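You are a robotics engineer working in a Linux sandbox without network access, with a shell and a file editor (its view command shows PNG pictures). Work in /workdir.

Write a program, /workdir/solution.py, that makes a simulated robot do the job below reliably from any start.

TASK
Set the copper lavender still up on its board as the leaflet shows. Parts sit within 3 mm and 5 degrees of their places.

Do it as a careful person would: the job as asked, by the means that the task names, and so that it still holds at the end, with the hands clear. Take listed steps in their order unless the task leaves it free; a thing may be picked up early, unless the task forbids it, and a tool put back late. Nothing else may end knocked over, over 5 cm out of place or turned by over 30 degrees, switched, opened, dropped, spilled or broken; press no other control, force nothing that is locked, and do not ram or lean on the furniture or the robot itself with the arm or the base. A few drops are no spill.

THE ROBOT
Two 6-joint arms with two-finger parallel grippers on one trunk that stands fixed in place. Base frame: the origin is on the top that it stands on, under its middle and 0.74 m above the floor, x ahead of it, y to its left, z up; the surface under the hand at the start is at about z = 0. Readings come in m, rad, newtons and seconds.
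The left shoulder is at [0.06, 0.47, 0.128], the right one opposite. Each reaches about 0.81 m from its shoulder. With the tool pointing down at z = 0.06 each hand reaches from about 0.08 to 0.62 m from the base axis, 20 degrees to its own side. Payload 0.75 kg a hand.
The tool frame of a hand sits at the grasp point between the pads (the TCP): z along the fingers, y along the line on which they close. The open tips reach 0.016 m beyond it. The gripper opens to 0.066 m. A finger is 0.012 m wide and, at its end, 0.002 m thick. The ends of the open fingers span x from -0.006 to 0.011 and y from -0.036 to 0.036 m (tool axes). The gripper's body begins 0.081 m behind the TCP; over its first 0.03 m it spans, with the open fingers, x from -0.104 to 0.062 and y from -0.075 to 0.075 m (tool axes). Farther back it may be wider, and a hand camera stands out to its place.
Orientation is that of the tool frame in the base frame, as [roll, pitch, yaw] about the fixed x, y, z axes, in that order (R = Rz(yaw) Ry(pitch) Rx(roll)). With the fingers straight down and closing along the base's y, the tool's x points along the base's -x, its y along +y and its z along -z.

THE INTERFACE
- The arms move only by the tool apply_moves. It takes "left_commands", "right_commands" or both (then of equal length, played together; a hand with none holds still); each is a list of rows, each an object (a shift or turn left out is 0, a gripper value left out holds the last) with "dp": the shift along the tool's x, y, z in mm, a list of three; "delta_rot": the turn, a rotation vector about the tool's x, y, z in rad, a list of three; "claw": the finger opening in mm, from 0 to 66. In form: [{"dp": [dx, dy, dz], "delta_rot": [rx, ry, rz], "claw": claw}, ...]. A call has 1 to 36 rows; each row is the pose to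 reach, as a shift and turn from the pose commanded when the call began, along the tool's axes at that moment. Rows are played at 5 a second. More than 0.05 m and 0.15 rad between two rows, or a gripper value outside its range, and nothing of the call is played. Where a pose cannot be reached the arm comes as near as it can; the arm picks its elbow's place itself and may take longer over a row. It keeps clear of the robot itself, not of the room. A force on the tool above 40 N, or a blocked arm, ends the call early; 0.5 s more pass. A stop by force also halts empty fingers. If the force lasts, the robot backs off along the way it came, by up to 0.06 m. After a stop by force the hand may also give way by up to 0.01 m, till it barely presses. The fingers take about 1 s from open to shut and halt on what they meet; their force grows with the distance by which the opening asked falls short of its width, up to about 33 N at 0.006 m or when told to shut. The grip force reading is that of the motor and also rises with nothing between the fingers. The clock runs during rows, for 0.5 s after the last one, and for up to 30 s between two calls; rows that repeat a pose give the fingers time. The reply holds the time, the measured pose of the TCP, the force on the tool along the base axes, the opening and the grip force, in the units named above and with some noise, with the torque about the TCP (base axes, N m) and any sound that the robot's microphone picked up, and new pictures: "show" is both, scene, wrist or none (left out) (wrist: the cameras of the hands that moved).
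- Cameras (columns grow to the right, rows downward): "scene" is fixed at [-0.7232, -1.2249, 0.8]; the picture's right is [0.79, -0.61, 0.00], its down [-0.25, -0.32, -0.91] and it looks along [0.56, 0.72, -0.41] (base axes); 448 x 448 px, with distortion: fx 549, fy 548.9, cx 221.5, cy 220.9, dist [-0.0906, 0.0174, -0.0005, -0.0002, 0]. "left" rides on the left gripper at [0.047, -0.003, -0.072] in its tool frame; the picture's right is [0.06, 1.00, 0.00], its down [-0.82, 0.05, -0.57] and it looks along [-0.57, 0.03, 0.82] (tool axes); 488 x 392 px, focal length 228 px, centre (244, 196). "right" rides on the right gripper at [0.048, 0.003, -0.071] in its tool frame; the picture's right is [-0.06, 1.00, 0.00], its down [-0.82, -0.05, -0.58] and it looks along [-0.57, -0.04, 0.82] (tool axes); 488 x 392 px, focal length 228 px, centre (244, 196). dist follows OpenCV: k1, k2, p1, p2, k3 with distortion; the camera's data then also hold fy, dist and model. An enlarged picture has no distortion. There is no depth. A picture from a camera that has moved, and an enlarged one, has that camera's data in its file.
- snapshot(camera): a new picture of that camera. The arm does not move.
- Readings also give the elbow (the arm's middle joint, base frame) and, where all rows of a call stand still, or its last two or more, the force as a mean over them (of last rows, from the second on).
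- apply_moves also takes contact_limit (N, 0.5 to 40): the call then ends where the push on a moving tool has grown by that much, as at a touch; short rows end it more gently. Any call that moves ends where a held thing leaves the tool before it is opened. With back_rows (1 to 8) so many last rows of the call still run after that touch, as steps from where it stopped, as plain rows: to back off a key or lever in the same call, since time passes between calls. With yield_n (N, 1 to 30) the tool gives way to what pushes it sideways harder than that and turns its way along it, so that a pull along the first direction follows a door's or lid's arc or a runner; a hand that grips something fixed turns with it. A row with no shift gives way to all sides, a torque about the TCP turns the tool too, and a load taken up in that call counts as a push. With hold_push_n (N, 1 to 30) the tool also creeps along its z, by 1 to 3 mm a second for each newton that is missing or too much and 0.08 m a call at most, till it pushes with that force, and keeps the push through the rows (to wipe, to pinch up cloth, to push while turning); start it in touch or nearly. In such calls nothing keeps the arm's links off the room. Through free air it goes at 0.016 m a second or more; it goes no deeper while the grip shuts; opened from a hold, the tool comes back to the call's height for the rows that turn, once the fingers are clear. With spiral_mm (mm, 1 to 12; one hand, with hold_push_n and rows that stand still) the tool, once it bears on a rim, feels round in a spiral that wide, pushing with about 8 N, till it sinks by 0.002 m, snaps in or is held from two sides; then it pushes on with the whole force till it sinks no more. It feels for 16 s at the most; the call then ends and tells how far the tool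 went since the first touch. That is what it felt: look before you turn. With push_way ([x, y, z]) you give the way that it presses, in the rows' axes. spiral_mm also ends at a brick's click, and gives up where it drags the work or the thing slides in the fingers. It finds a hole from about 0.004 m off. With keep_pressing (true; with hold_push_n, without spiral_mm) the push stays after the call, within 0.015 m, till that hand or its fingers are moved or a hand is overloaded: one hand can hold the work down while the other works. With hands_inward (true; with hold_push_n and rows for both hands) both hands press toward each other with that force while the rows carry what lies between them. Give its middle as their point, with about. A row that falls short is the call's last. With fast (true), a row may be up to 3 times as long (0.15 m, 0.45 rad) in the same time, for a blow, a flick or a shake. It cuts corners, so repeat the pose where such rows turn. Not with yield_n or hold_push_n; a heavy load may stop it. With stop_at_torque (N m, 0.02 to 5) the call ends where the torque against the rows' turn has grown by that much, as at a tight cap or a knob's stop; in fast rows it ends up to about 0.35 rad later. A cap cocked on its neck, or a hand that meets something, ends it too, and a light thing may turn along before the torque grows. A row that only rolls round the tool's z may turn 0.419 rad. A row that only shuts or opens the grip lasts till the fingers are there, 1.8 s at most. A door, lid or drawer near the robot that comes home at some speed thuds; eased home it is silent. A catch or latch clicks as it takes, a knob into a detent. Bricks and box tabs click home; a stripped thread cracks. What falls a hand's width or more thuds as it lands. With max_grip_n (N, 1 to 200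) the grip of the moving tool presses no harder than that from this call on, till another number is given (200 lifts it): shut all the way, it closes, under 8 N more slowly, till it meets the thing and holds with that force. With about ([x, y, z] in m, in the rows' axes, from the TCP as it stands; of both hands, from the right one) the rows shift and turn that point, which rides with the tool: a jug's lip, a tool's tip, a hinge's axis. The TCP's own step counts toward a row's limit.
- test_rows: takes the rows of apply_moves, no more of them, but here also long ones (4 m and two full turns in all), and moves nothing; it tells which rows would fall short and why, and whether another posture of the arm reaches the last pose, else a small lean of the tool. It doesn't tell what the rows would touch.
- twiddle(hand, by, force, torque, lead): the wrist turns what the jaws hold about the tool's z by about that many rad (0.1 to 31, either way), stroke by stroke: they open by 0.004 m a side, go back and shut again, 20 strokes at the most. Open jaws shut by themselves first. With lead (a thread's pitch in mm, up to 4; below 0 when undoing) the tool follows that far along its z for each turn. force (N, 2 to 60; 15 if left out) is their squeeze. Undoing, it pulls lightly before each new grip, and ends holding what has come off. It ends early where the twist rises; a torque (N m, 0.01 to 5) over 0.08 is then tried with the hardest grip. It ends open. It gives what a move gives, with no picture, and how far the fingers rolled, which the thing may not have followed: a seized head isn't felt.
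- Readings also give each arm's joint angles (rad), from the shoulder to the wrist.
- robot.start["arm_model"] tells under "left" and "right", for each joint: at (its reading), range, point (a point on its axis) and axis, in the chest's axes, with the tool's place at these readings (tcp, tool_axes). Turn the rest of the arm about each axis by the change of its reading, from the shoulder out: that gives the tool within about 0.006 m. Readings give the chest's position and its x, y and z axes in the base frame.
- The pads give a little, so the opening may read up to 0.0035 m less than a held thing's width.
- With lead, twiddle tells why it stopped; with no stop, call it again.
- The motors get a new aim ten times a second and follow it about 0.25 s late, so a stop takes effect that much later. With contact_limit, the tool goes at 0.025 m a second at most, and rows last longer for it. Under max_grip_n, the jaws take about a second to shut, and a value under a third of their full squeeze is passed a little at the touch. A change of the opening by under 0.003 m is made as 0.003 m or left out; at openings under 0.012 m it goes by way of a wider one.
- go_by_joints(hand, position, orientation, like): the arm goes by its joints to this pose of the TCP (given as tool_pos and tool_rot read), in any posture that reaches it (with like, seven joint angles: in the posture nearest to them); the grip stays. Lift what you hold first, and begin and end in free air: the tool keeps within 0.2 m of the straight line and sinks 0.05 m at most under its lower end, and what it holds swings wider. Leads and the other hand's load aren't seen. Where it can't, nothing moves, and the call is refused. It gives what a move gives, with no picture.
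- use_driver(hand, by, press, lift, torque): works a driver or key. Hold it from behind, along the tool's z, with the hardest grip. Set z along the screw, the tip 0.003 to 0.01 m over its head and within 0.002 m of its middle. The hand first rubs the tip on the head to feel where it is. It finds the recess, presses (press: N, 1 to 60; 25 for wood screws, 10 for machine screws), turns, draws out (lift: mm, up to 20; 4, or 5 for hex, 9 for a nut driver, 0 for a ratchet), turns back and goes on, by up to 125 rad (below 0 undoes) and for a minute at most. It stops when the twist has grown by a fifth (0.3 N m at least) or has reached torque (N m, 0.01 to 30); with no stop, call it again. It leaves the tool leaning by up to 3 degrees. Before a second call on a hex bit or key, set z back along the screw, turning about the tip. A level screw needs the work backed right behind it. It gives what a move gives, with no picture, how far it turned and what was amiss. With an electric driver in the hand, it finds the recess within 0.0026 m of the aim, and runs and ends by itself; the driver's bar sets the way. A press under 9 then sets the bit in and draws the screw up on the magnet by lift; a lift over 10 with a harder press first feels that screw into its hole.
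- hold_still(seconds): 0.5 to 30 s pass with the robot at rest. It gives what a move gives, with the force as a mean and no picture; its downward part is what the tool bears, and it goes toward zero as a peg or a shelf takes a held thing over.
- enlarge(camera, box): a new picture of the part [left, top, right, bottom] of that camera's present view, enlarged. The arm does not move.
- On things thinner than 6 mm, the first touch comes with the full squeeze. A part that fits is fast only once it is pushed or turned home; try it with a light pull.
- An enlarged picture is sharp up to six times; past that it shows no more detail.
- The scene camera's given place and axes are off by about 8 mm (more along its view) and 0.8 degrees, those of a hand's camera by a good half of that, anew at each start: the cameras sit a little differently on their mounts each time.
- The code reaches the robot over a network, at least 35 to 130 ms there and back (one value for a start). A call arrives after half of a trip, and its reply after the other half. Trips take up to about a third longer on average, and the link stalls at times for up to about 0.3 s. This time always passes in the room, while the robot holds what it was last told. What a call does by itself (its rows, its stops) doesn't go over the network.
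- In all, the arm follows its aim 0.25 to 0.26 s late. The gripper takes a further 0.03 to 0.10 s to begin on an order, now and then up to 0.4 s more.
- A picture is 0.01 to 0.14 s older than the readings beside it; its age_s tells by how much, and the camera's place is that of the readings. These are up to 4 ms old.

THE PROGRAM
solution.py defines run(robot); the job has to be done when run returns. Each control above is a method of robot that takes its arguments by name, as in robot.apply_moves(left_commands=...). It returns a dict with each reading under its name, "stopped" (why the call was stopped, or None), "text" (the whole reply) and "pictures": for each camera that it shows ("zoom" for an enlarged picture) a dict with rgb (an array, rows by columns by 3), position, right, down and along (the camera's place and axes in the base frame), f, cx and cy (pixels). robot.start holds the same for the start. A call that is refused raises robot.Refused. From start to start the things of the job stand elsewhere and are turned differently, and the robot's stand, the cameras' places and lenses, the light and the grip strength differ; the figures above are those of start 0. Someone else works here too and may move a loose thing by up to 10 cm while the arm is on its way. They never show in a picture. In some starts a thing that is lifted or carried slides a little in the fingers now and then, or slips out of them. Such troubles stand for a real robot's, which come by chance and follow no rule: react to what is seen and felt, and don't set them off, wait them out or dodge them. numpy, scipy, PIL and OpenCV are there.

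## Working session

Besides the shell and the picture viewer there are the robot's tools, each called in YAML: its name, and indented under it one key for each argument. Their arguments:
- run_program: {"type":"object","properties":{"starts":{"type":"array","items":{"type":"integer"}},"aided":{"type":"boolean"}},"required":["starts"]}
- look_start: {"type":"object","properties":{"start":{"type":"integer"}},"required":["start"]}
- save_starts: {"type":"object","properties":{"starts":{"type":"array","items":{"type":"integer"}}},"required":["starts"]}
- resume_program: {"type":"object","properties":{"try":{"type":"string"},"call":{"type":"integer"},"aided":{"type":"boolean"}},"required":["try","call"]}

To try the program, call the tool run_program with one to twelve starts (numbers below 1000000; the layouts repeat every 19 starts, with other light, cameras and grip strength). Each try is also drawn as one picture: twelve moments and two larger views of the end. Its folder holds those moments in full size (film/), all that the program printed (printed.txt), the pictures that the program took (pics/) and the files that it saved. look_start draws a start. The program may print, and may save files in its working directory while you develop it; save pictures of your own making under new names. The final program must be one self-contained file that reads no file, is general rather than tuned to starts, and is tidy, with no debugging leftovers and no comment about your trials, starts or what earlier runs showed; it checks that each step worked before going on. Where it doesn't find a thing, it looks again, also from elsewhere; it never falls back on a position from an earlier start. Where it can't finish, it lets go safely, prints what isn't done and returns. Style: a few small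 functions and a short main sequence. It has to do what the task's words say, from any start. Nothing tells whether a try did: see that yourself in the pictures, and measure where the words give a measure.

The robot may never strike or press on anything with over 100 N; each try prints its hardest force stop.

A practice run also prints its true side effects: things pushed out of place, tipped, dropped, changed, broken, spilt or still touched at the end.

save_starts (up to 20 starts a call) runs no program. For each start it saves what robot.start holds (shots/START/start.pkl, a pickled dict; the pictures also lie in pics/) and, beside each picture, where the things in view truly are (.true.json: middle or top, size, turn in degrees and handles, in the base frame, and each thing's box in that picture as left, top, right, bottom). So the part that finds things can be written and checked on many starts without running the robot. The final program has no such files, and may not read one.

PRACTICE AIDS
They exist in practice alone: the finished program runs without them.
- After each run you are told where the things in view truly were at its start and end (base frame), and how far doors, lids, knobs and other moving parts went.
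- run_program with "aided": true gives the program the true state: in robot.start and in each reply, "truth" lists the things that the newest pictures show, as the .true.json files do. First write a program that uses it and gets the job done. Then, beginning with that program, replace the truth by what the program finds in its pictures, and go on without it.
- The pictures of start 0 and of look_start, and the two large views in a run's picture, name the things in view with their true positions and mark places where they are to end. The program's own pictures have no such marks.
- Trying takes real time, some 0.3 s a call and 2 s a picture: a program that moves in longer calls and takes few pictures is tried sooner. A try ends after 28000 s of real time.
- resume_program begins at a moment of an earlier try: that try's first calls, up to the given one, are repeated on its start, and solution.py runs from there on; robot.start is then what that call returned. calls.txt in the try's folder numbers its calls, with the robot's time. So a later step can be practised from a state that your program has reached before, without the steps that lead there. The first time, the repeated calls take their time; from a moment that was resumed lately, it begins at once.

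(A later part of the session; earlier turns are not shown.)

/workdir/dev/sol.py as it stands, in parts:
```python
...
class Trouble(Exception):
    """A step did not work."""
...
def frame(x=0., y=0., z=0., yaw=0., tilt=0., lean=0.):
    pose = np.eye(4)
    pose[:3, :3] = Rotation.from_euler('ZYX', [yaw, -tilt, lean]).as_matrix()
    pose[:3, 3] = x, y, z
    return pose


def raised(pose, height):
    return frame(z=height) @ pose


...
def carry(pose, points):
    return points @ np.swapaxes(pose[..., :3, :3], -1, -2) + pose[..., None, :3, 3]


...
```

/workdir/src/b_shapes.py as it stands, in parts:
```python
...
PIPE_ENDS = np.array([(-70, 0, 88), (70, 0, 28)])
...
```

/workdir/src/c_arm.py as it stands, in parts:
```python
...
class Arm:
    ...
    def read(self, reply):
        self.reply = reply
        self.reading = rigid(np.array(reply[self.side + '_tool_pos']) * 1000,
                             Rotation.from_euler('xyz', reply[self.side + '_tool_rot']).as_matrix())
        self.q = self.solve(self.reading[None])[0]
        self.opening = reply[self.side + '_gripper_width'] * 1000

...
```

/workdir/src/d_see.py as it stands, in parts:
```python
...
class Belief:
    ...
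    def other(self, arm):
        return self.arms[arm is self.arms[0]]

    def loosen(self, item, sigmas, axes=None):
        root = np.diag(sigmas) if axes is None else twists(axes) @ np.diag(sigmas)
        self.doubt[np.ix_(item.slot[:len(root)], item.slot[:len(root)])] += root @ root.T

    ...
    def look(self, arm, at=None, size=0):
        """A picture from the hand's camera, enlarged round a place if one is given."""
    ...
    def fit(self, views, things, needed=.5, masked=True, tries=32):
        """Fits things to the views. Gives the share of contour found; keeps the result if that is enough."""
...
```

```bash
cd /workdir && cat src/g_grasp.py src/h_hand.py; cat dev/mk.sh dev/log.py dev/rec.py dev/ov.py dev/rp.py dev/seq.py
```

```text
# ------------------------------------------------------------------------------ choosing poses
# tips: how high over the part's foot the finger tips hold it; width: what lies between them;
# base and seat: what it goes on, and where; depth: how far it sinks in there.

Part = collections.namedtuple('Part', 'tips width base seat depth inside', defaults=[()])
PARTS = dict(
    burner=Part(7, 44, 'board', frame(STOVE_X, 0, BOARD_TOP), 4),
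    ring=Part(33, 3, 'board', frame(STOVE_X, 0, BOARD_TOP), 6, ['burner']),
    boiler=Part(51.5, 56.6, 'ring', frame(z=39.6), 8.4),
    column=Part(35, 57, 'boiler', frame(z=56.1), 7.9),
    sieve=Part(22, 11.8, 'column', frame(z=10.1), 40, ['column', 'boiler']),
    head=Part(48, 18, 'column', frame(z=42.5), 7.5),
    flask=Part(9, 42, 'board', frame(FLASK_X, 0, BOARD_TOP), 5),
    cooler=Part(79, 18, 'board', frame(STAND_X, 0, 62), 11),
    pipe=Part(102.5, 12, 'cooler', None, 10))
KEYED = ('cooler', 'pipe')
PAD = frame(PAD_X, 0, TIP_Z - 4)


def seat_of(world, name):
    """Where a part belongs, going by what it rests on."""
    if name != 'pipe':
        return world.things[PARTS[name].base].pose @ PARTS[name].seat
    high, low = (world.things[end].pose @ [0, 0, z, 1] for end, z in (('head', 62), ('cooler', 92)))
    return frame(*(high + low)[:3] / 2 - PIPE_ENDS.mean(0), np.arctan2(*(low - high)[1::-1]))


def grasps(name):
    """Tool poses in the part's frame. Each row is one way to hold it, turned round its axis."""
    if name == 'pipe':
        holds = [frame(z=PARTS[name].tips, tilt=tilt) @ frame(z=-4) for tilt in np.radians(range(-20, 76, 5))]
    else:
        holds = [frame(0, aside, PARTS[name].tips + 4 * np.cos(tilt) + 5 * abs(np.sin(tilt)), tilt=tilt)
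                 for tilt in np.radians(range(-20, 46, 5)) for aside in ((-38.5, 38.5) if name == 'ring' else (0,))]
    turns = np.array([frame(yaw=yaw) for yaw in np.radians(range(0, 360, 180 if name == 'pipe' else 10))])
    return turns @ np.array(holds)[:, None] @ DOWN @ inv(PAD)


def trouble_at(world, arm, tools, opening, rise, without):
    """How awkward tool poses and the way up from them are: large where they can't be had."""
    posts, flat, cost = obstacles(world, without=without), tools.reshape(-1, 4, 4), 0
    for height in (0, rise):
        poses = raised(flat, height)
        slack, gap = arm.slack(poses), gaps(arm.balls(poses, opening), posts[posts[:, 4] > 20])
        cost += (np.maximum(.2 - slack, 0) / .1) ** 2 + (np.maximum(22 - gap, 0) / 8) ** 2 + 100 * ((slack < 0) | (gap < 3))
        cost += .02 * arm.solve(poses)[:, 5] ** 2
    return cost.reshape(tools.shape[:2])


def plan_move(world, name, goal, arms):
    """The best hand and grasp to bring a part to a goal: cost, arm, grasp, turn of the part there."""
    part, ways, plans = PARTS[name], grasps(name), []
    slant = 8 * (1 + ways[..., 2, 2])
    for arm in arms:
        fetch = trouble_at(world, arm, world.things[name].pose @ ways, min(part.width + 24, 66), 50, [name])
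        leave = trouble_at(world, arm, goal @ ways, part.width + 10, part.depth + 45, [name, *part.inside])
        costs = fetch + slant + (leave if name in KEYED else leave.min(1, keepdims=True))
        way, first = np.unravel_index(costs.argmin(), costs.shape)
        last = first if name in KEYED else leave[way].argmin()
        plans.append((costs.min(), arm, ways[way, first], ways[way, last] @ inv(ways[way, first])))
    return min(plans, key=lambda plan: plan[0])


def lookouts(world, arm, target, radius, avoid=()):
    """Tool poses from which the hand's camera sees a rim of this radius, the best first."""
    bearing, rise, far = np.array(list(itertools.product(np.radians(range(0, 360, 12)), np.radians([20, 30, 40, 52]), (220, 280, 350)))).T
    way = np.c_[np.cos(bearing) * np.cos(rise), np.sin(bearing) * np.cos(rise), -np.sin(rise)]
    eyes = target - way * far[:, None]
    poses = pack(np.c_[eyes, bearing, .96 - rise, 0 * rise]) @ inv(LENS)
    usable = arm.slack(poses) > .03
    poses, eyes, way, rise, far = (column[usable] for column in (poses, eyes, way, rise, far))
    posts = obstacles(world, arm)
    cost = (np.maximum(60 - gaps(arm.balls(poses, 66), posts), 0) / 12) ** 4 + far / 200 + (rise / .6) ** 2
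    for aside in (-radius, 0, radius):
        ends = target + aside * unit(np.cross(way, [0, 0, 1]))
        rays = ends[:, None] + unit(eyes - ends)[:, None] * np.arange(radius + 25, 220, 14)[:, None]
        cost += 2 * (gaps(np.dstack([rays, 0 * rays[..., 0]]), posts) < 4)
    for eye in avoid:
        cost += 4 * (way @ unit(target - eye)) ** 2
    return poses[np.argsort(cost)[:6]]


def look_out(world, arm, target, radius, avoid=()):
    """Takes a free hand to where its camera sees the target, across the given lines of sight."""
    for pose in lookouts(world, arm, target, radius, avoid):
        with contextlib.suppress(NoWay):
            return travel(world, arm, pose)
    raise Trouble(f'the {arm.side} camera has no clear view')


# ------------------------------------------------------------------------------------ handling

SLIDE = [2, .5, 2, .02, .05, .03]
SETTLE = [1, 1, 1, .015, .015, .03]


def middle(thing):
    return thing.place()[:3, 3] + [0, 0, max(high for *_, high in BULK[thing.name]) / 2]


def misfit(name, pose, goal):
    """How far a part is from a goal: sideways, upward, and by its tilt or (if it matters) turn."""
    error = between(goal, pose @ frame(yaw=0 if name in KEYED else heading(inv(pose) @ goal)))
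    return norm(error[:2]), error[2], norm(error[3:])


def unload(world, arm):
    """A change of load bends the arm a little differently."""
    world.loosen(arm, [0, .001, .001, .001, .002, .001])


def search(world, thing):
    """Looks for a part near where it was last seen, then all over the table."""
    last, thing.pose, thing.hand = thing.place(), None, None
    if last is not None:
        arm, views = world.arms[int(last[1, 3] < 0)], []
        park(world, world.other(arm))
        for _ in range(3):
            look_out(world, arm, np.r_[last[:2, 3], 20], 0, [view.camera()[:3, 3] for view in views])
            views.append(world.look(arm))
        if locate(world, views, colour_space(views), thing.name):
            return
    views = survey(world, BOARD_POSTS + SIDE_POSTS)
    if not locate(world, views, colour_space(views), thing.name):
        raise Trouble(f'the {thing.name} was not found')


def pick(world, thing, arm, grasp):
    """Closes in on a part by sight, grips it and lifts it clear."""
    part, opening = PARTS[thing.name], min(PARTS[thing.name].width + 24, 66)
    park(world, world.other(arm))
    arm.grip(opening)
    travel(world, arm, raised(thing.pose @ grasp, 50))
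    world.loosen(thing, [3, 3, 0, 0, 0, .05])
    for height, within in ((20, 2), (0, 1), (0, 1.4)):
        if world.fit([world.look(arm)], [thing], .65, tries=100) < .65:
            arm.glide(raised(arm.tool(), 50))
            raise Missing(f'the {thing.name} is not where it was')
        goal = raised(thing.pose @ grasp, height)
        if norm((arm.tool() - goal)[:3, 3] * [1, 1, .35]) > within:
            arm.reach(goal, PAD, within)
    arm.grip(0)
    if not -4.5 < arm.opening - part.width < 2:
        let_go(world, arm, opening, 50)
        raise Missing(f'the fingers did not close on the {thing.name}')
    world.put(thing, inv(grasp), [0] * 6, arm)
    unload(world, arm)
    arm.glide(raised(arm.tool(), 30))


def let_go(world, arm, opening, rise):
    """Stops pressing, opens the fingers and draws them straight up."""
    arm.steer([arm.q])
    for thing in world.things.values():
        if thing.hand is arm:
            world.put(thing, thing.place(), SETTLE)
    arm.grip(opening)
    unload(world, arm)
    arm.glide(raised(arm.tool(), rise))


def watch(world, thing, arm, goal):
    """Measures a part and what it goes on, by the hand's own camera and by the other one."""
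    ends = [goal @ frame(x, 0, z) for x, z in ((-70, 89), (70, 29))] if thing.name == 'pipe' else [goal]
    size = 70 if thing.name == 'pipe' else 130
    views = [world.look(arm)] + [world.look(world.other(arm), end[:3, 3] + [0, 0, size / 6], size) for end in ends]
    standing = [world.things[name] for name in ('board', *world.done)]
    world.fit(views, standing, .5)
    if thing.hand:
        world.loosen(thing, SLIDE, inv(thing.pose) @ PAD)
    if world.fit(views, [thing], .6, tries=100) < .6:
        raise Missing(f'the {thing.name} is not where it should be')


def place(world, thing, goal_of):
    """Brings the held part over its seat, lines it up by sight and lowers it in."""
    arm, part = thing.hand, PARTS[thing.name]

    def tool_for(height):
        goal = goal_of()
        turn = 0 if thing.name in KEYED else heading(inv(goal) @ thing.place())
        return raised(goal @ frame(yaw=turn), height) @ inv(thing.pose)

    travel(world, arm, raised(goal_of() @ inv(thing.pose), part.depth + 35))
    look_out(world, world.other(arm), goal_of()[:3, 3] + [0, 0, part.depth + 60 * (thing.name == 'pipe')], 25,
             [(arm.tool() @ LENS)[:3, 3]])
    watch(world, thing, arm, raised(goal_of(), part.depth + 10))
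    for _ in range(3):
        arm.reach(tool_for(part.depth + 10), thing.pose, 2)
        watch(world, thing, arm, raised(goal_of(), part.depth))
        arm.reach(tool_for(part.depth + 5), thing.pose, .65)
        arm.sink(misfit(thing.name, thing.place(), goal_of())[1] + 3)
        watch(world, thing, arm, raised(goal_of(), part.depth))
        aside, above, turn = misfit(thing.name, thing.place(), goal_of())
        if aside < 2 and above < 1.5 and turn < .05:
            return let_go(world, arm, part.width + 12, part.depth + 35)
    raise Trouble(f'the {thing.name} does not go into its seat')


def check_seated(world, thing, arm):
    goal = seat_of(world, thing.name)
    watch(world, thing, arm, raised(goal, PARTS[thing.name].depth))
    aside, above, turn = misfit(thing.name, thing.pose, goal)
    if aside > 2.2 or abs(above) > 1.5 or turn > .06:
        raise Trouble(f'the {thing.name} is not seated')
    level = frame(*thing.pose[:2, 3], goal[2, 3], heading(thing.pose))
    world.put(thing, level, [.2, .2, .2, .002, .002, .01], base=world.things['board'])


def fit_part(world, name):
    thing = world.things[name]
    for _ in range(4):
        try:
            if thing.pose is None:
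                search(world, thing)
            cost, arm, grasp, turn = plan_move(world, name, seat_of(world, name), world.arms)
            pick(world, thing, arm, grasp)
            place(world, thing, lambda: seat_of(world, name) @ turn)
            return check_seated(world, thing, arm)
        except Missing as trouble:
            print(trouble)
            search(world, thing)
    raise Trouble(f'the {name} could not be fitted')


def run(robot):
    world = Belief(robot)
    find_all(world)
    for name in PARTS:
        fit_part(world, name)
        world.done.append(name)
    for arm in world.arms:
        park(world, arm)
#!/bin/bash
# builds dev/sol.py (clean) and solution.py (clean + optional dev tails)
cd /workdir; cat src/[a-z]_*.py > dev/sol.py; cat dev/sol.py "$@" > solution.py


# ---- development only: log and overlays
import os as _os, pickle as _pk2
np.set_printoptions(precision=2, suppress=True, linewidth=200)
_os.makedirs('ov', exist_ok=True)
_logf = open('log.txt', 'w', buffering=1)
_S = dict(n=0, world=None, quiet=False, rec=None)
def _L(*a):
    print(len(_S['rec'].log) if _S['rec'] else '', *a, file=_logf)
def _overlay(W, v):
    m = v.clear; im = v.rgb[:, :, ::-1].copy(); im[(m > 0) & (cv2.erode(m, np.ones((3, 3))) == 0)] = (0, 255, 0)
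    sc = 1.5; im = cv2.resize(im, None, fx=sc, fy=sc, interpolation=cv2.INTER_CUBIC)
    for t in W.things.values():
        if t.pose is None or not t.pieces: continue
        for u in (v.pixels(carry(inv(v.camera()), W.visible(v, t, m)[:, :3])) + .5) * sc - .5:
            if abs(u).max() < 5000: cv2.circle(im, (int(u[0] * 16), int(u[1] * 16)), 16, (255, 255, 0), -1, cv2.LINE_AA, 4)
    return im
_fit = Belief.fit
def _fit2(self, views, things, needed=.5, **k):
    _S['world'] = self
    before = [t.place().copy() for t in things]; rel = [t.pose.copy() for t in things]
    s = _fit(self, views, things, needed, **k)
    if not _S['quiet'] and needed < 2:
        t = things[-1]; d = between(rel[-1], t.pose)
        _L('  fit', ','.join(t.name for t in things), round(s, 2), 'at', t.place()[:3, 3], 'd', d[:3], np.degrees(d[3:]).round(1))
        if things[0].name != 'board':
            _S['n'] += 1
            cv2.imwrite(f"ov/{len(_S['rec'].log):03d}_{t.name}.jpg", np.hstack([cv2.resize(_overlay(self, v), (732, 588)) for v in views]))
    return s
Belief.fit = _fit2
_misfit = misfit
def misfit(name, pose, goal):
    r = _misfit(name, pose, goal); _L('  misfit', name, np.array([r[0], r[1], np.degrees(r[2])]), (pose - goal)[:2, 3]); return r
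_reach = Arm.reach
def _reach2(arm, goal, point, *a, **k):
    n = len(_S['rec'].log); _reach(arm, goal, point, *a, **k); e = between(goal @ point, arm.tool() @ point)
    _L('  reach', len(_S['rec'].log) - n, (arm.tool() @ point - goal @ point)[:3, 3].round(1), np.degrees(e[3:]).round(1))
Arm.reach = _reach2
def _wrap(name):
    f = globals()[name]
    def g(*a, **k):
        q = _S['quiet']
        if name == 'find_all': _S['quiet'] = True
        if not q: _L(name, *[getattr(x, 'name', getattr(x, 'side', x if isinstance(x, str) else '')) for x in a])
        try: r = f(*a, **k)
        except Trouble as e:
            _L('  !!', name, repr(e)); raise
        finally: _S['quiet'] = q
        if name == 'plan_move': _L('  plan', round(r[0], 1), r[1].side, 'tilt', round(np.degrees(np.arccos(np.clip(-r[2][2, 2], -1, 1)))))
        if name == 'look_out': _L('  post', a[1].unpack(a[1].tool()) * [1, 1, 1, 57.3, 57.3, 57.3])
        if name == 'pick': _L('  width', round(a[2].opening, 1))
        if name == 'find_all':
            for t in a[0].things.values(): _L('  ', t.name, None if t.pose is None else (t.pose[:3, 3], round(np.degrees(heading(t.pose)))))
        return r
    globals()[name] = g
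for _n in ('find_all', 'search', 'plan_move', 'pick', 'place', 'look_out', 'let_go', 'check_seated'): _wrap(_n)
_play = Arm.play
def _play2(self, *a, **k):
    try: _play(self, *a, **k)
    except Trouble: _L('  STOP', self.reply['text'][:400]); raise
Arm.play = _play2


# ---- development only: records every call
import pickle as _pk, time as _time, traceback as _tb
class _Rec:
    def __init__(s, robot):
        s.r, s.start, s.Refused, s.log = robot, robot.start, robot.Refused, []
    def __getattr__(s, name):
        def call(**kw):
            out = getattr(s.r, name)(**kw)
            s.log.append((name, kw, out))
            return out
        return call
_run = run
def run(robot):
    rec = _Rec(robot); _S['rec'] = rec; t = _time.time()
    try:
        _run(rec)
    except Exception:
        print(_tb.format_exc()[-1200:])
    finally:
        _pk.dump({'start': robot.start, 'log': rec.log}, open('rec.pkl', 'wb'))
        print('real s', round(_time.time() - t), 'cpu', round(_time.process_time()), 'calls', len(rec.log))
import sys,cv2,glob,numpy as np
d=sys.argv[1]; ims=[cv2.imread(sorted(glob.glob(f'/workdir/runs/{d}/ov/{int(n):03d}_*'))[-1]) for n in sys.argv[3:]]
w=max(i.shape[1] for i in ims); o=np.vstack([cv2.copyMakeBorder(i,0,0,0,w-i.shape[1],0) for i in ims]); s=float(sys.argv[2])
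cv2.imwrite('/workdir/view/a.png',cv2.resize(o,None,fx=s,fy=s,interpolation=cv2.INTER_AREA))
import sys,pickle,json,glob,time; sys.path.insert(0,'/workdir/dev')
import sol
from sol import *
np.set_printoptions(precision=2,suppress=True,linewidth=200)
class Fake:
    def __init__(s,d): s.start=d['start']
    def snapshot(s,**k): return s.out
    enlarge=snapshot
def rdir(k): return sorted(glob.glob(f'/workdir/runs/*_start{k}/rec.pkl'))[-1] if isinstance(k,int) else k
def replay(k):
    d=pickle.load(open(rdir(k),'rb')); r=Fake(d); W=Belief(r)
    def gen():
        for n,kw,o in d['log']:
            if n=='apply_moves':
                for a in W.arms:
                    if a.side+'_commands' in kw: a.read(o)
            elif n=='snapshot':
                r.out=o; yield W.look(W.arms[kw['camera']=='right'])
    return W,gen()
def truth(k):
    T=json.load(open(f'/workdir/shots/{k%19}/pics/000_scene.true.json'))['things']
    for c in('left','right'): T+=json.load(open(f'/workdir/shots/{k%19}/pics/000_{c}.true.json'))['things']
    o={}
    for t in T:
        n=t['name'].split()[-1]; P=frame(t['centre'][0]*1000,t['centre'][1]*1000,0,np.radians(t['yaw']))
        o[n]=P@frame(-20.5) if n=='cooler' else P
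    return o
def overlay(W,v,things=None,sc=2,masked=True):
    m=v.clear; im=v.rgb[:,:,::-1].copy(); im[(m>0)&(cv2.erode(m,np.ones((3,3)))==0)]=(0,255,0)
    im=cv2.resize(im,None,fx=sc,fy=sc,interpolation=cv2.INTER_CUBIC)
    for t in things or W.things.values():
        if t.pose is None or not t.pieces: continue
        rows=W.visible(v,t,m if masked else None)
        for u in (v.pixels(carry(inv(v.camera()),rows[:,:3]))+.5)*sc-.5:
            if abs(u).max()<5000: cv2.circle(im,(int(u[0]*16),int(u[1]*16)),int(8+4*sc),(255,255,0),-1,cv2.LINE_AA,4)
    return im
def sheet(ims,n,name='a'):
    ims=list(ims)
    while len(ims)%n: ims.append(ims[0]*0)
    cv2.imwrite(f'/workdir/view/{name}.png',np.vstack([np.hstack(ims[i:i+n]) for i in range(0,len(ims),n)]))
STARTS=[19,20,21,22,23,24,25,27,30,32]
# all views of a recorded run, with the arms' state at each
from rp import *
import copy,itertools
def views_of(path):
    d=pickle.load(open(f'/workdir/runs/{path}/rec.pkl','rb')); W=Belief(Fake(d)); V={}
    for i,(n,kw,o) in enumerate(d['log']):
        if n=='apply_moves':
            for a in W.arms:
                if a.side+'_commands' in kw: a.read(o)
        elif n in('snapshot','enlarge'):
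            a=W.arms[kw['camera']=='right']; V[i+1]=View(list(o['pictures'].values())[0],a,W.other(a))
    return W,V
def at(W,v):
    for h,q,o in v.hands: h.q=q; h.opening=o
def surveyed(path):
    W,V=views_of(path); S=list(V.values())[:18]; sol.survey=lambda w,p:S; at(W,S[-1]); find_all(W); return W,V
```

View /workdir/start0/pics/000_scene.png

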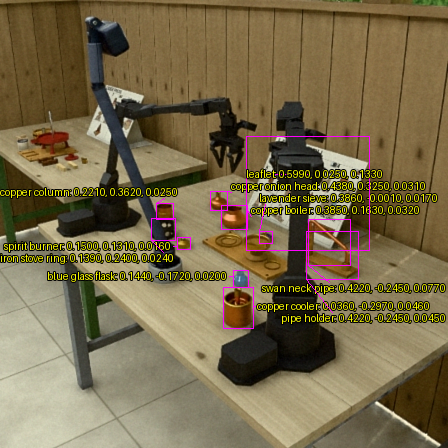

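```bash
cd /workdir && python - <<'E'
import re
p='src/h_hand.py'; s=open(p).read()
s=s.replace('''def watch(world, thing, arm, goal):
    """Measures a part and what it goes on, by the hand's own camera and by the other one."""
    ends = [goal @ frame(x, 0, z) for x, z in ((-70, 89), (70, 29))] if thing.name == 'pipe' else [goal]
    size = 70 if thing.name == 'pipe' else 130
    views = [world.look(arm)] + [world.look(world.other(arm), end[:3, 3] + [0, 0, size / 6], size) for end in ends]
    standing = [world.things[name] for name in ('board', *world.done)]
    world.fit(views, standing, .5)
''','''def orient(world, views):
    """Finds out where the cameras are, from the board and what has been set up on it."""
    standing = [world.things[name] for name in ('board', *world.done)]
    for sigma in (0, .003, .008):
        for view in views:
            world.loosen(view.arm, [sigma] * 6)
        if world.fit(views, standing, .65, tries=32 + int(2e4 * sigma)) >= .65:
            return
    raise Trouble('the board is not where it was')


def watch(world, thing, arm, goal):
    """Measures a part and what it goes on, by the hand's own camera and by the other one."""
    ends = carry(goal, PIPE_ENDS if thing.name == 'pipe' else np.zeros((1, 3)))
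    size = 70 if thing.name == 'pipe' else 130
    views = [world.look(arm)] + [world.look(world.other(arm), end + [0, 0, size / 6], size) for end in ends]
    orient(world, views)
''')
s=s.replace('''    watch(world, thing, arm, raised(goal_of(), part.depth + 10))
''','''    world.loosen(world.other(arm), [.002] * 6)
    orient(world, [world.look(world.other(arm))])
    watch(world, thing, arm, raised(goal_of(), part.depth + 10))
''')
open(p,'w').write(s)
E
bash dev/mk.sh dev/log.py dev/rec.py
```

```text
(no output)
```

run_program:
  starts: [0,25]

```text
start 0: the program ran to its end; ended at 660 s after 302 calls; force stops 0; side effects: ls sieve is still touched; picture: runs/015_start0/film.png
truly, at the start (base frame, m): spirit burner middle [0.15, 0.131, 0.016], turned -56.0 degrees; iron stove ring middle [0.139, 0.24, 0.024], turned 81.0 degrees; copper boiler middle [0.385, 0.163, 0.032], turned -178.0 degrees; copper column middle [0.221, 0.362, 0.025], turned -93.0 degrees; lavender sieve middle [0.386, -0.001, 0.017], turned -153.0 degrees; copper onion head middle [0.438, 0.325, 0.031], turned -102.0 degrees; blue glass flask middle [0.144, -0.172, 0.02], turned -168.0 degrees; copper cooler middle [0.036, -0.297, 0.046], turned 45.0 degrees; swan neck pipe middle [0.422, -0.245, 0.077], turned -83.0 degrees; pipe holder middle [0.422, -0.245, 0.045], turned -83.0 degrees; leaflet middle [0.599, 0.025, 0.133], turned -89.0 degrees
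truly, at the end (base frame, m): spirit burner middle [0.27, 0.044, 0.03], turned -47.0 degrees; iron stove ring middle [0.27, 0.044, 0.038], turned 82.0 degrees; copper boiler middle [0.27, 0.045, 0.085], turned 165.0 degrees; copper column middle [0.27, 0.044, 0.134], turned -122.0 degrees; lavender sieve middle [0.27, 0.044, 0.138], turned -154.0 degrees; copper onion head middle [0.438, 0.325, 0.031], turned -102.0 degrees; blue glass flask middle [0.144, -0.172, 0.02], turned -168.0 degrees; copper cooler middle [0.036, -0.297, 0.046], turned 45.0 degrees; swan neck pipe middle [0.422, -0.245, 0.077], turned -83.0 degrees; pipe holder middle [0.422, -0.245, 0.045], turned -83.0 degrees; leaflet middle [0.599, 0.025, 0.133], turned -89.0 degrees
Traceback (most recent call last):
  File "solution.py", line 1226, in run
    _run(rec)
    ~~~~^^^^^
  File "solution.py", line 1143, in run
    fit_part(world, name)
    ~~~~~~~~^^^^^^^^^^^^^
  File "solution.py", line 1131, in fit_part
    place(world, thing, lambda: seat_of(world, name) @ turn)
    ~~~~~^^^^^^^^^^^^^^^^^^^^^^^^^^^^^^^^^^^^^^^^^^^^^^^^^^^
  File "solution.py", line 1192, in g
    try: r = f(*a, **k)
             ~^^^^^^^^^
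  File "solution.py", line 1110, in place
    raise Trouble(f'the {thing.name} does not go into its seat')
<run_path>.Trouble: the sieve does not go into its seat

real s 618 cpu 24 calls 302

start 25: the program ran to its end; ended at 405 s after 205 calls; force stops 0; side effects: ls sieve is still touched; picture: runs/015_start25/film.png
truly, at the start (base frame, m): spirit burner middle [0.106, 0.217, 0.016], turned -103.0 degrees; iron stove ring middle [0.169, 0.338, 0.024], turned -34.0 degrees; copper boiler middle [0.106, 0.077, 0.032], turned 83.0 degrees; copper column middle [0.408, 0.056, 0.025], turned -135.0 degrees; lavender sieve middle [0.385, 0.255, 0.017], turned 178.0 degrees; copper onion head middle [0.229, 0.179, 0.031], turned -138.0 degrees; blue glass flask middle [0.116, -0.183, 0.02], turned -20.0 degrees; copper cooler middle [0.425, -0.105, 0.046], turned 65.0 degrees; swan neck pipe middle [0.273, -0.386, 0.077], turned -97.0 degrees; pipe holder middle [0.273, -0.386, 0.045], turned -97.0 degrees; leaflet middle [0.613, -0.041, 0.133], turned -90.0 degrees
truly, at the end (base frame, m): spirit burner middle [0.271, 0.044, 0.03], turned -83.0 degrees; iron stove ring middle [0.27, 0.044, 0.038], turned -54.0 degrees; copper boiler middle [0.27, 0.044, 0.085], turned 102.0 degrees; copper column middle [0.27, 0.044, 0.134], turned -142.0 degrees; lavender sieve middle [0.27, 0.044, 0.136], turned 149.0 degrees; copper onion head middle [0.229, 0.179, 0.031], turned -138.0 degrees; blue glass flask middle [0.116, -0.183, 0.02], turned -20.0 degrees; copper cooler middle [0.425, -0.105, 0.046], turned 65.0 degrees; swan neck pipe middle [0.273, -0.386, 0.077], turned -97.0 degrees; pipe holder middle [0.273, -0.386, 0.045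], turned -97.0 degrees; leaflet middle [0.613, -0.041, 0.133], turned -90.0 degrees
Traceback (most recent call last):
  File "solution.py", line 1226, in run
    _run(rec)
    ~~~~^^^^^
  File "solution.py", line 1143, in run
    fit_part(world, name)
    ~~~~~~~~^^^^^^^^^^^^^
  File "solution.py", line 1131, in fit_part
    place(world, thing, lambda: seat_of(world, name) @ turn)
    ~~~~~^^^^^^^^^^^^^^^^^^^^^^^^^^^^^^^^^^^^^^^^^^^^^^^^^^^
  File "solution.py", line 1192, in g
    try: r = f(*a, **k)
             ~^^^^^^^^^
  File "solution.py", line 1110, in place
    raise Trouble(f'the {thing.name} does not go into its seat')
<run_path>.Trouble: the sieve does not go into its seat

real s 401 cpu 21 calls 205
```

```bash
cd /workdir && cat runs/015_start0/log.txt | cut -c1-170
```

```text
0 find_all 
38    board (array([275.81, -52.42,   0.  ]), -91)
38    burner (array([157.82, 129.78,  -0.02]), 0)
38    ring (array([147.24, 238.57,  -0.11]), 0)
38    boiler (array([395.64, 159.19,  -0.02]), 0)
38    column (array([232.31, 360.  ,   0.04]), 0)
38    sieve (array([393.23,  -5.08,   0.03]), 0)
38    head (array([448.64, 318.  ,   0.05]), 0)
38    flask (array([ 150.09, -170.02,   -0.07]), 0)
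38    cooler (array([  20.81, -312.15,    0.  ]), 44)
38    pipe (array([ 424.48, -250.32,   -0.  ]), -84)
38    holder (array([ 425.03, -249.55,   -0.01]), -84)
38    leaflet (array([510.,  20.,   0.]), 2)
38    fingers None
38 plan_move  burner  
38   plan 0.0 left tilt 0
38 pick  burner left 
42   fit burner 0.94 at [158.67 129.44   0.01] d [ 0.85 -0.34  0.03] [ 0.  -0.1  0. ]
44   reach 2 [-0.2 -1.   1.7] [-0.5 -0.1  1. ]
45   fit burner 0.97 at [158.73 129.41   0.02] d [ 0.05 -0.03  0.01] [ 0. -0.  0.]
46   reach 1 [-0.1 -0.4 -0.6] [-0.3 -0.3  0.9]
47   fit burner 0.97 at [158.81 129.29   0.03] d [ 0.08 -0.13  0.01] [ 0. -0.  0.]
49   width 42.0
49 place  burner 
50 look_out  right   
51   post [ 154.56 -174.07  107.56   60.88   35.35   -1.23]
52   fit board 0.93 at [275.95 -52.47   0.  ] d [0.06 0.11 0.  ] [-0. -0.  0.]
54   fit board 0.91 at [276.07 -52.72   0.  ] d [ 0.25  0.12 -0.  ] [-0. -0.  0.]
54   fit burner 0.93 at [273.49  39.28  54.38] d [ 0.83 -0.22  2.76] [0.3 0.  0. ]
56   reach 2 [-0.6  0.4 -1.6] [ 0.1 -0.  -0.3]
58   fit board 0.88 at [276.09 -52.69   0.  ] d [ 0.01 -0.01 -0.  ] [-0.  0.  0.]
58   fit burner 0.92 at [276.54  43.16  25.49] d [-0.39  0.56 -0.74] [ 0.4  0.4 -0. ]
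64   reach 6 [-1.8 -0.  -1.4] [ 0.1  0.  -0.1]
64   misfit burner [1.81 7.58 0.08] [-1.81 -0.03]
67   fit board 0.87 at [276.28 -52.71  -0.  ] d [ 0.02  0.11 -0.  ] [-0.  0.  0.]
67   fit burner 0.95 at [277.71  41.4   14.6 ] d [-0.41  0.19 -0.25] [-0.3  0.2  0. ]
67   misfit burner [0.86 0.6  0.74] [-0.08 -0.86]
67 let_go  left  
70 check_seated  burner left
72   fit board 0.88 at [276.33 -52.74  -0.  ] d [0.   0.06 0.  ] [-0.  0.  0.]
72   fit burner 0.89 at [277.71  41.44  14.48] d [0.01 0.02 0.13] [ 0.8 -0.1  0. ]
72   misfit burner [0.82 0.48 0.63] [-0.07 -0.81]
72 plan_move  ring  
72   plan 0.0 left tilt 0
72 pick  ring left 
76   fit ring 0.93 at [148.47 238.44  -0.09] d [0.53 0.1  0.02] [ 0.1 -0.1  0. ]
79   reach 3 [1.1 0.8 0.3] [ 0.2 -0.5  0.4]
80   fit ring 0.91 at [148.51 238.57  -0.08] d [0.04 0.13 0.01] [ 0.  -0.1 -0. ]
83   reach 3 [ 0.7 -0.  -0. ] [ 0.1 -0.7  0.3]
84   fit ring 0.87 at [148.45 238.61  -0.06] d [-0.06  0.04  0.02] [ 0. -0.  0.]
86   width 3.0
86 place  ring 
87 look_out  right   
88   post [ 153.62 -174.65  108.06   60.65   35.38   -0.71]
89   fit board,burner 0.87 at [277.76  41.54  14.38] d [0.08 0.07 0.38] [-0. -0. -0.]
91   fit board,burner 0.9 at [277.64  41.53  14.52] d [-0.12  0.    0.14] [ 0.  -0.1  0. ]
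91   fit ring 0.96 at [278.94  43.3   53.86] d [0.72 0.28 0.14] [0.6 0.2 0.2]
97   reach 6 [-3.5 -1.8  0.1] [ 0.2  0.1 -0. ]
99   fit board,burner 0.87 at [277.64  41.5   14.65] d [ 0.01 -0.02  0.12] [0. 0. 0.]
99   fit ring 0.95 at [274.45  40.49  30.59] d [0.11 0.02 0.37] [ 0.1 -0.2  0. ]
105   reach 6 [-5.1 -4.1  2.1] [0.1 0.1 0.5]
105   misfit ring [ 6.54 13.12  0.14] [-5.07 -4.14]
108   fit board,burner 0.89 at [277.62  41.48  14.69] d [-0.02 -0.01  0.02] [ 0.  0. -0.]
108   fit ring 0.91 at [273.48  35.98  19.47] d [-1.03 -0.19  0.83] [-1.   1.3 -0.2]
108   misfit ring [7.52 5.47 1.98] [-4.29 -6.17]
114   reach 6 [-4.4 -0.6 -3.2] [0.6 0.4 0.3]
116   fit board,burner 0.86 at [277.61  41.48  14.71] d [-0.   -0.    0.02] [ 0. -0.  0.]
116   fit ring 0.94 at [274.56  41.1   26.17] d [ 1.22 -0.46 -0.61] [ 0.4 -1.6  0.2]
122   reach 6 [-1.9 -1.8  1.4] [0.  0.2 0.4]
122   misfit ring [ 2.59 12.39  0.17] [-1.89 -1.77]
125   fit board,burner 0.9 at [277.59  41.49  14.73] d [-0.02  0.    0.02] [-0.  0.  0.]
125   fit ring 0.92 at [276.89  39.88  18.16] d [-1.08  0.27  0.92] [-0.9  1.6 -0.2]
125   misfit ring [2.43 4.16 1.95] [-0.88 -2.27]
131   reach 6 [-4.2 -2.5  1.3] [0.6 0.3 0.4]
133   fit board,burner 0.86 at [277.57  41.5   14.75] d [-0.01  0.01  0.02] [0. 0. 0.]
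133   fit ring 0.95 at [274.99  39.46  30.31] d [ 1.43 -0.31 -1.  ] [ 0.4 -1.9  0.2]
139   reach 6 [ 1.   0.8 -0.4] [ 0.1  0.1 -0. ]
139   misfit ring [ 1.27 10.61  0.1 ] [1.01 0.78]
142   fit board,burner 0.91 at [277.56  41.49  14.76] d [-0.02 -0.02  0.01] [-0.  0. -0.]
142   fit ring 0.88 at [278.21  42.32  14.  ] d [-0.38  0.12  0.18] [ 0.2  0.2 -0.1]
142   misfit ring [ 0.48 -0.    0.25] [0.44 0.19]
142 let_go  left  
145 check_seated  ring left
147   fit board,burner 0.92 at [277.55  41.48  14.76] d [-0.01 -0.01  0.  ] [-0.  0.  0.]
147   fit ring 0.89 at [278.38  42.49  13.84] d [ 0.06 -0.03  0.05] [-0.2  0.  -0. ]
147   misfit ring [ 0.71 -0.16  0.12] [0.61 0.36]
147 plan_move  boiler  
147   plan 0.0 left tilt 0
147 pick  boiler left 
151   fit boiler 0.88 at [394.8  159.01  -0.15] d [-0.92 -0.14 -0.14] [-0.1 -0.1  0. ]
152   reach 1 [1.1 0.4 2.9] [-0.6 -0.5  0.8]
153   fit boiler 0.89 at [394.75 159.14  -0.21] d [-0.04  0.13 -0.05] [-0.1 -0.1  0. ]
159   reach 6 [3.8 3.8 2.1] [-0.7 -0.1  0.7]
160   fit boiler 0.91 at [394.99 159.45  -0.25] d [ 0.24  0.31 -0.04] [-0.  -0.1 -0. ]
166   reach 6 [3.6 3.6 0.4] [-0.6 -0.2  0.6]
168   width 56.0
168 place  boiler 
169 look_out  right   
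170   post [156.81 -93.91 124.6   48.54  35.2   -0.5 ]
171   fit board,burner,ring 0.85 at [278.2   42.64  13.68] d [-0.2   0.1  -0.32] [-0. -0. -0.]
173   fit board,burner,ring 0.93 at [278.31  42.6   13.69] d [ 0.11 -0.04  0.  ] [ 0.1 -0.1  0. ]
173   fit boiler 0.9 at [275.03  43.68  99.78] d [-0.   -0.65  0.13] [-0.2  0.3  0. ]
179   reach 6 [-2.9 -1.1 -0. ] [0.1 0.2 0.4]
181   fit board,burner,ring 0.88 at [278.35  42.58  13.51] d [ 0.07 -0.02 -0.15] [-0.1  0.   0. ]
181   fit boiler 0.87 at [274.92  42.38  71.21] d [-0.38  0.79 -0.36] [-0.   0.3  0.1]
187   reach 6 [-4.3 -2.1  1.4] [0.3 0.5 0.6]
187   misfit boiler [ 4.74 14.81  0.53] [-4.28 -2.09]
190   fit board,burner,ring 0.94 at [278.41  42.55  13.56] d [ 0.08 -0.02  0.02] [0. 0. 0.]
190   fit boiler 0.87 at [274.19  38.51  62.23] d [-1.2   0.12 -0.1 ] [0.3 1.6 0. ]
190   misfit boiler [5.78 9.05 1.19] [-4.17 -4.01]
196   reach 6 [-5.3 -1.4 -1.2] [0.7 0.8 0.1]
198   fit board,burner,ring 0.84 at [278.41  42.45  13.59] d [ 0.01 -0.09  0.01] [ 0. -0. -0.]
198   fit boiler 0.87 at [273.1   41.39  70.54] d [-0.03  0.22  0.09] [-0.1 -0.1  0. ]
204   reach 6 [-1.3 -1.3  0.7] [0.2 0.2 0.3]
204   misfit boiler [ 1.83 14.13  0.29] [-1.31 -1.31]
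207   fit board,burner,ring 0.92 at [278.37  42.51  13.6 ] d [-0.02  0.07 -0.  ] [0. 0. 0.]
207   fit boiler 0.92 at [276.94  41.55  53.61] d [-0.16 -0.31 -0.25] [ 0. -0.  0.]
207   misfit boiler [1.65 0.4  0.17] [-1.38 -0.91]
207 let_go  left  
210 check_seated  boiler left
212   fit board,burner,ring 0.91 at [278.35  42.58  13.62] d [-0.01  0.07  0.  ] [0. 0. 0.]
212   fit boiler 0.92 at [277.6   42.27  53.23] d [ 0.02 -0.1  -0.51] [-0.8  0.4  0. ]
212   misfit boiler [0.74 0.02 0.4 ] [-0.71 -0.19]
212 plan_move  column  
212   plan 0.0 left tilt 0
212 pick  column left 
216   fit column 0.92 at [231.29 360.77   0.09] d [-1.11  0.94  0.06] [ 0.  0. -0.]
220   reach 4 [-0.9 -1.3  0.7] [ 0.3 -1.  -0.5]
221   fit column 0.96 at [231.13 360.84   0.14] d [-0.16  0.07  0.05] [ 0.  0. -0.]
227   reach 6 [-1.7 -1.4  0.7] [ 0.2 -0.8 -0.2]
228   fit column 0.93 at [231.06 360.71   0.15] d [-0.07 -0.13  0.01] [0. 0. 0.]
234   reach 6 [-1.1 -0.9  0.3] [ 0.2 -0.7 -0.3]
236   width 55.8
236 place  column 
237 look_out  right   
238   post [ 225.56 -132.38  181.42   72.19   34.94   -1.1 ]
239   fit board,burner,ring,boiler 0.9 at [277.67  42.38  53.25] d [0.04 0.13 0.04] [-0.1  0.   0. ]
241   fit board,burner,ring,boiler 0.93 at [277.71  42.43  53.18] d [ 0.02  0.05 -0.07] [-0.1 -0.1 -0. ]
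241   fit column 0.9 at [282.03  42.97 154.14] d [ 1.38 -0.93  0.31] [ 0.4  0.4 -0. ]
243   reach 2 [-0.5  0.2 -5.1] [ 0.8  0.8 -0.6]
245   fit board,burner,ring,boiler 0.89 at [277.72  42.24  53.38] d [-0.01 -0.08  0.04] [-0.1 -0.   0. ]
245   fit column 0.88 at [277.42  44.17 121.69] d [-0.58  1.03 -0.64] [-0.  -0.   0.3]
247   reach 2 [-0.   0.3  1.5] [ 0.7  0.3 -0.5]
247   misfit column [ 0.22 14.38  0.81] [-0.03  0.31]
250   fit board,burner,ring,boiler 0.83 at [277.74  42.15  53.39] d [ 0.03 -0.05 -0.02] [-0.1 -0.1  0. ]
250   fit column 0.83 at [277.94  42.39 109.54] d [ 0.12 -0.06 -0.04] [-0.  -0.1 -0. ]
250   misfit column [0.27 0.03 0.63] [ 0.18 -0.2 ]
250 let_go  left  
253 check_seated  column left
255   fit board,burner,ring,boiler 0.82 at [277.75  42.09  53.41] d [ 0.01  0.   -0.01] [-0. -0. -0.]
255   fit column 0.88 at [278.23  42.3  109.39] d [-0.13 -0.14 -0.42] [-0.6  0.4 -0. ]
255   misfit column [ 0.55 -0.13  0.28] [ 0.47 -0.29]
255 plan_move  sieve  
255   plan 0.1 left tilt 10
255 pick  sieve left 
259   fit sieve 0.77 at [393.2   -3.59   0.06] d [-0.03  1.65  0.07] [-0.  0. -0.]
260   reach 1 [-0.6 -1.7  2.2] [ 0.1  0.  -0.4]
261   fit sieve 0.73 at [392.96  -3.22   0.1 ] d [-0.24  0.37  0.03] [-0.  0. -0.]
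262   reach 1 [ 0.9 -0.1  0.7] [-0.4 -0.1  0.3]
263   fit sieve 0.81 at [392.95  -3.2    0.12] d [-0.02  0.02  0.02] [ 0.  0. -0.]
265   width 10.5
265 place  sieve 
266 look_out  right   
267   post [ 257.92 -140.18  223.82   84.71   34.68   -0.78]
268   fit board,burner,ring,boiler,column 0.89 at [278.13  42.36 109.54] d [-0.11  0.    0.03] [-0.1 -0.1 -0. ]
270   fit board,burner,ring,boiler,column 0.94 at [278.12  42.34 109.49] d [-0.   -0.02 -0.05] [-0. -0.  0.]
270   fit sieve 0.98 at [281.03  43.15 192.12] d [-0.32  0.45  0.84] [0.4 0.5 0. ]
272   reach 2 [-0.6 -0.9 -3.9] [ 0.7  0.3 -0.1]
274   fit board,burner,ring,boiler,column 0.9 at [278.12  42.27 109.54] d [ 0.02 -0.03  0.02] [-0.  0.  0.]
274   fit sieve 0.96 at [277.89  41.55 166.58] d [0.64 0.15 1.31] [ 0.6 -0.3 -0.1]
276   reach 2 [ 0.3 -0.   0.8] [0.7 0.4 0.1]
276   misfit sieve [ 0.31 45.82  0.8 ] [ 0.25 -0.04]
279   fit board,burner,ring,boiler,column 0.9 at [278.1   42.27 109.57] d [-0.04  0.03  0.04] [0. 0. 0.]
279   fit sieve 0.77 at [277.04  44.44 123.6 ] d [-1.28  1.18  0.73] [-1.2 -0.6  0.1]
279   misfit sieve [2.4  3.94 1.43] [-1.05  2.16]
281   reach 2 [-0.3  0.   5.1] [-0.1 -0.4 -0.1]
283   fit board,burner,ring,boiler,column 0.78 at [278.07  42.38 109.64] d [-0.08  0.08  0.07] [-0.  0.  0.]
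283   fit sieve 0.95 at [278.53  40.7  174.23] d [ 1.15 -1.02 -0.37] [ 0.9  0.5 -0.2]
288   reach 5 [0.  0.2 0.8] [ 0.4  0.1 -0.4]
288   misfit sieve [ 0.14 45.81  0.43] [0.04 0.19]
291   fit board,burner,ring,boiler,column 0.87 at [278.06  42.44 109.68] d [-0.04  0.06  0.06] [0. 0. 0.]
291   fit sieve 0.67 at [277.28  43.92 124.02] d [-1.41  1.39 -0.61] [1.5 1.1 0.1]
291   misfit sieve [1.65 4.25 1.21] [-0.77  1.46]
292   reach 1 [ 1.2  1.2 -2.2] [0.8 0.  0.1]
294   fit board,burner,ring,boiler,column 0.86 at [278.07  42.47 109.75] d [-0.01  0.03  0.07] [-0.  0.  0.]
294   fit sieve 0.92 at [279.95  42.55 167.93] d [ 0.88 -1.19  0.39] [-1.7 -0.4  0. ]
299   reach 5 [-0.2  0.3 -0.1] [ 0.1 -0.1 -0.2]
299   misfit sieve [ 0.35 44.93  0.15] [-0.24  0.33]
302   fit board,burner,ring,boiler,column 0.89 at [278.05  42.5  109.78] d [-0.03  0.01  0.02] [ 0. -0.  0.]
302   fit sieve 0.78 at [276.06  44.72 123.82] d [-0.99  2.19  0.43] [1.8 1.2 0. ]
302   misfit sieve [2.97 3.94 1.3 ] [-1.99  2.21]
302   !! place Trouble('the sieve does not go into its seat')
```

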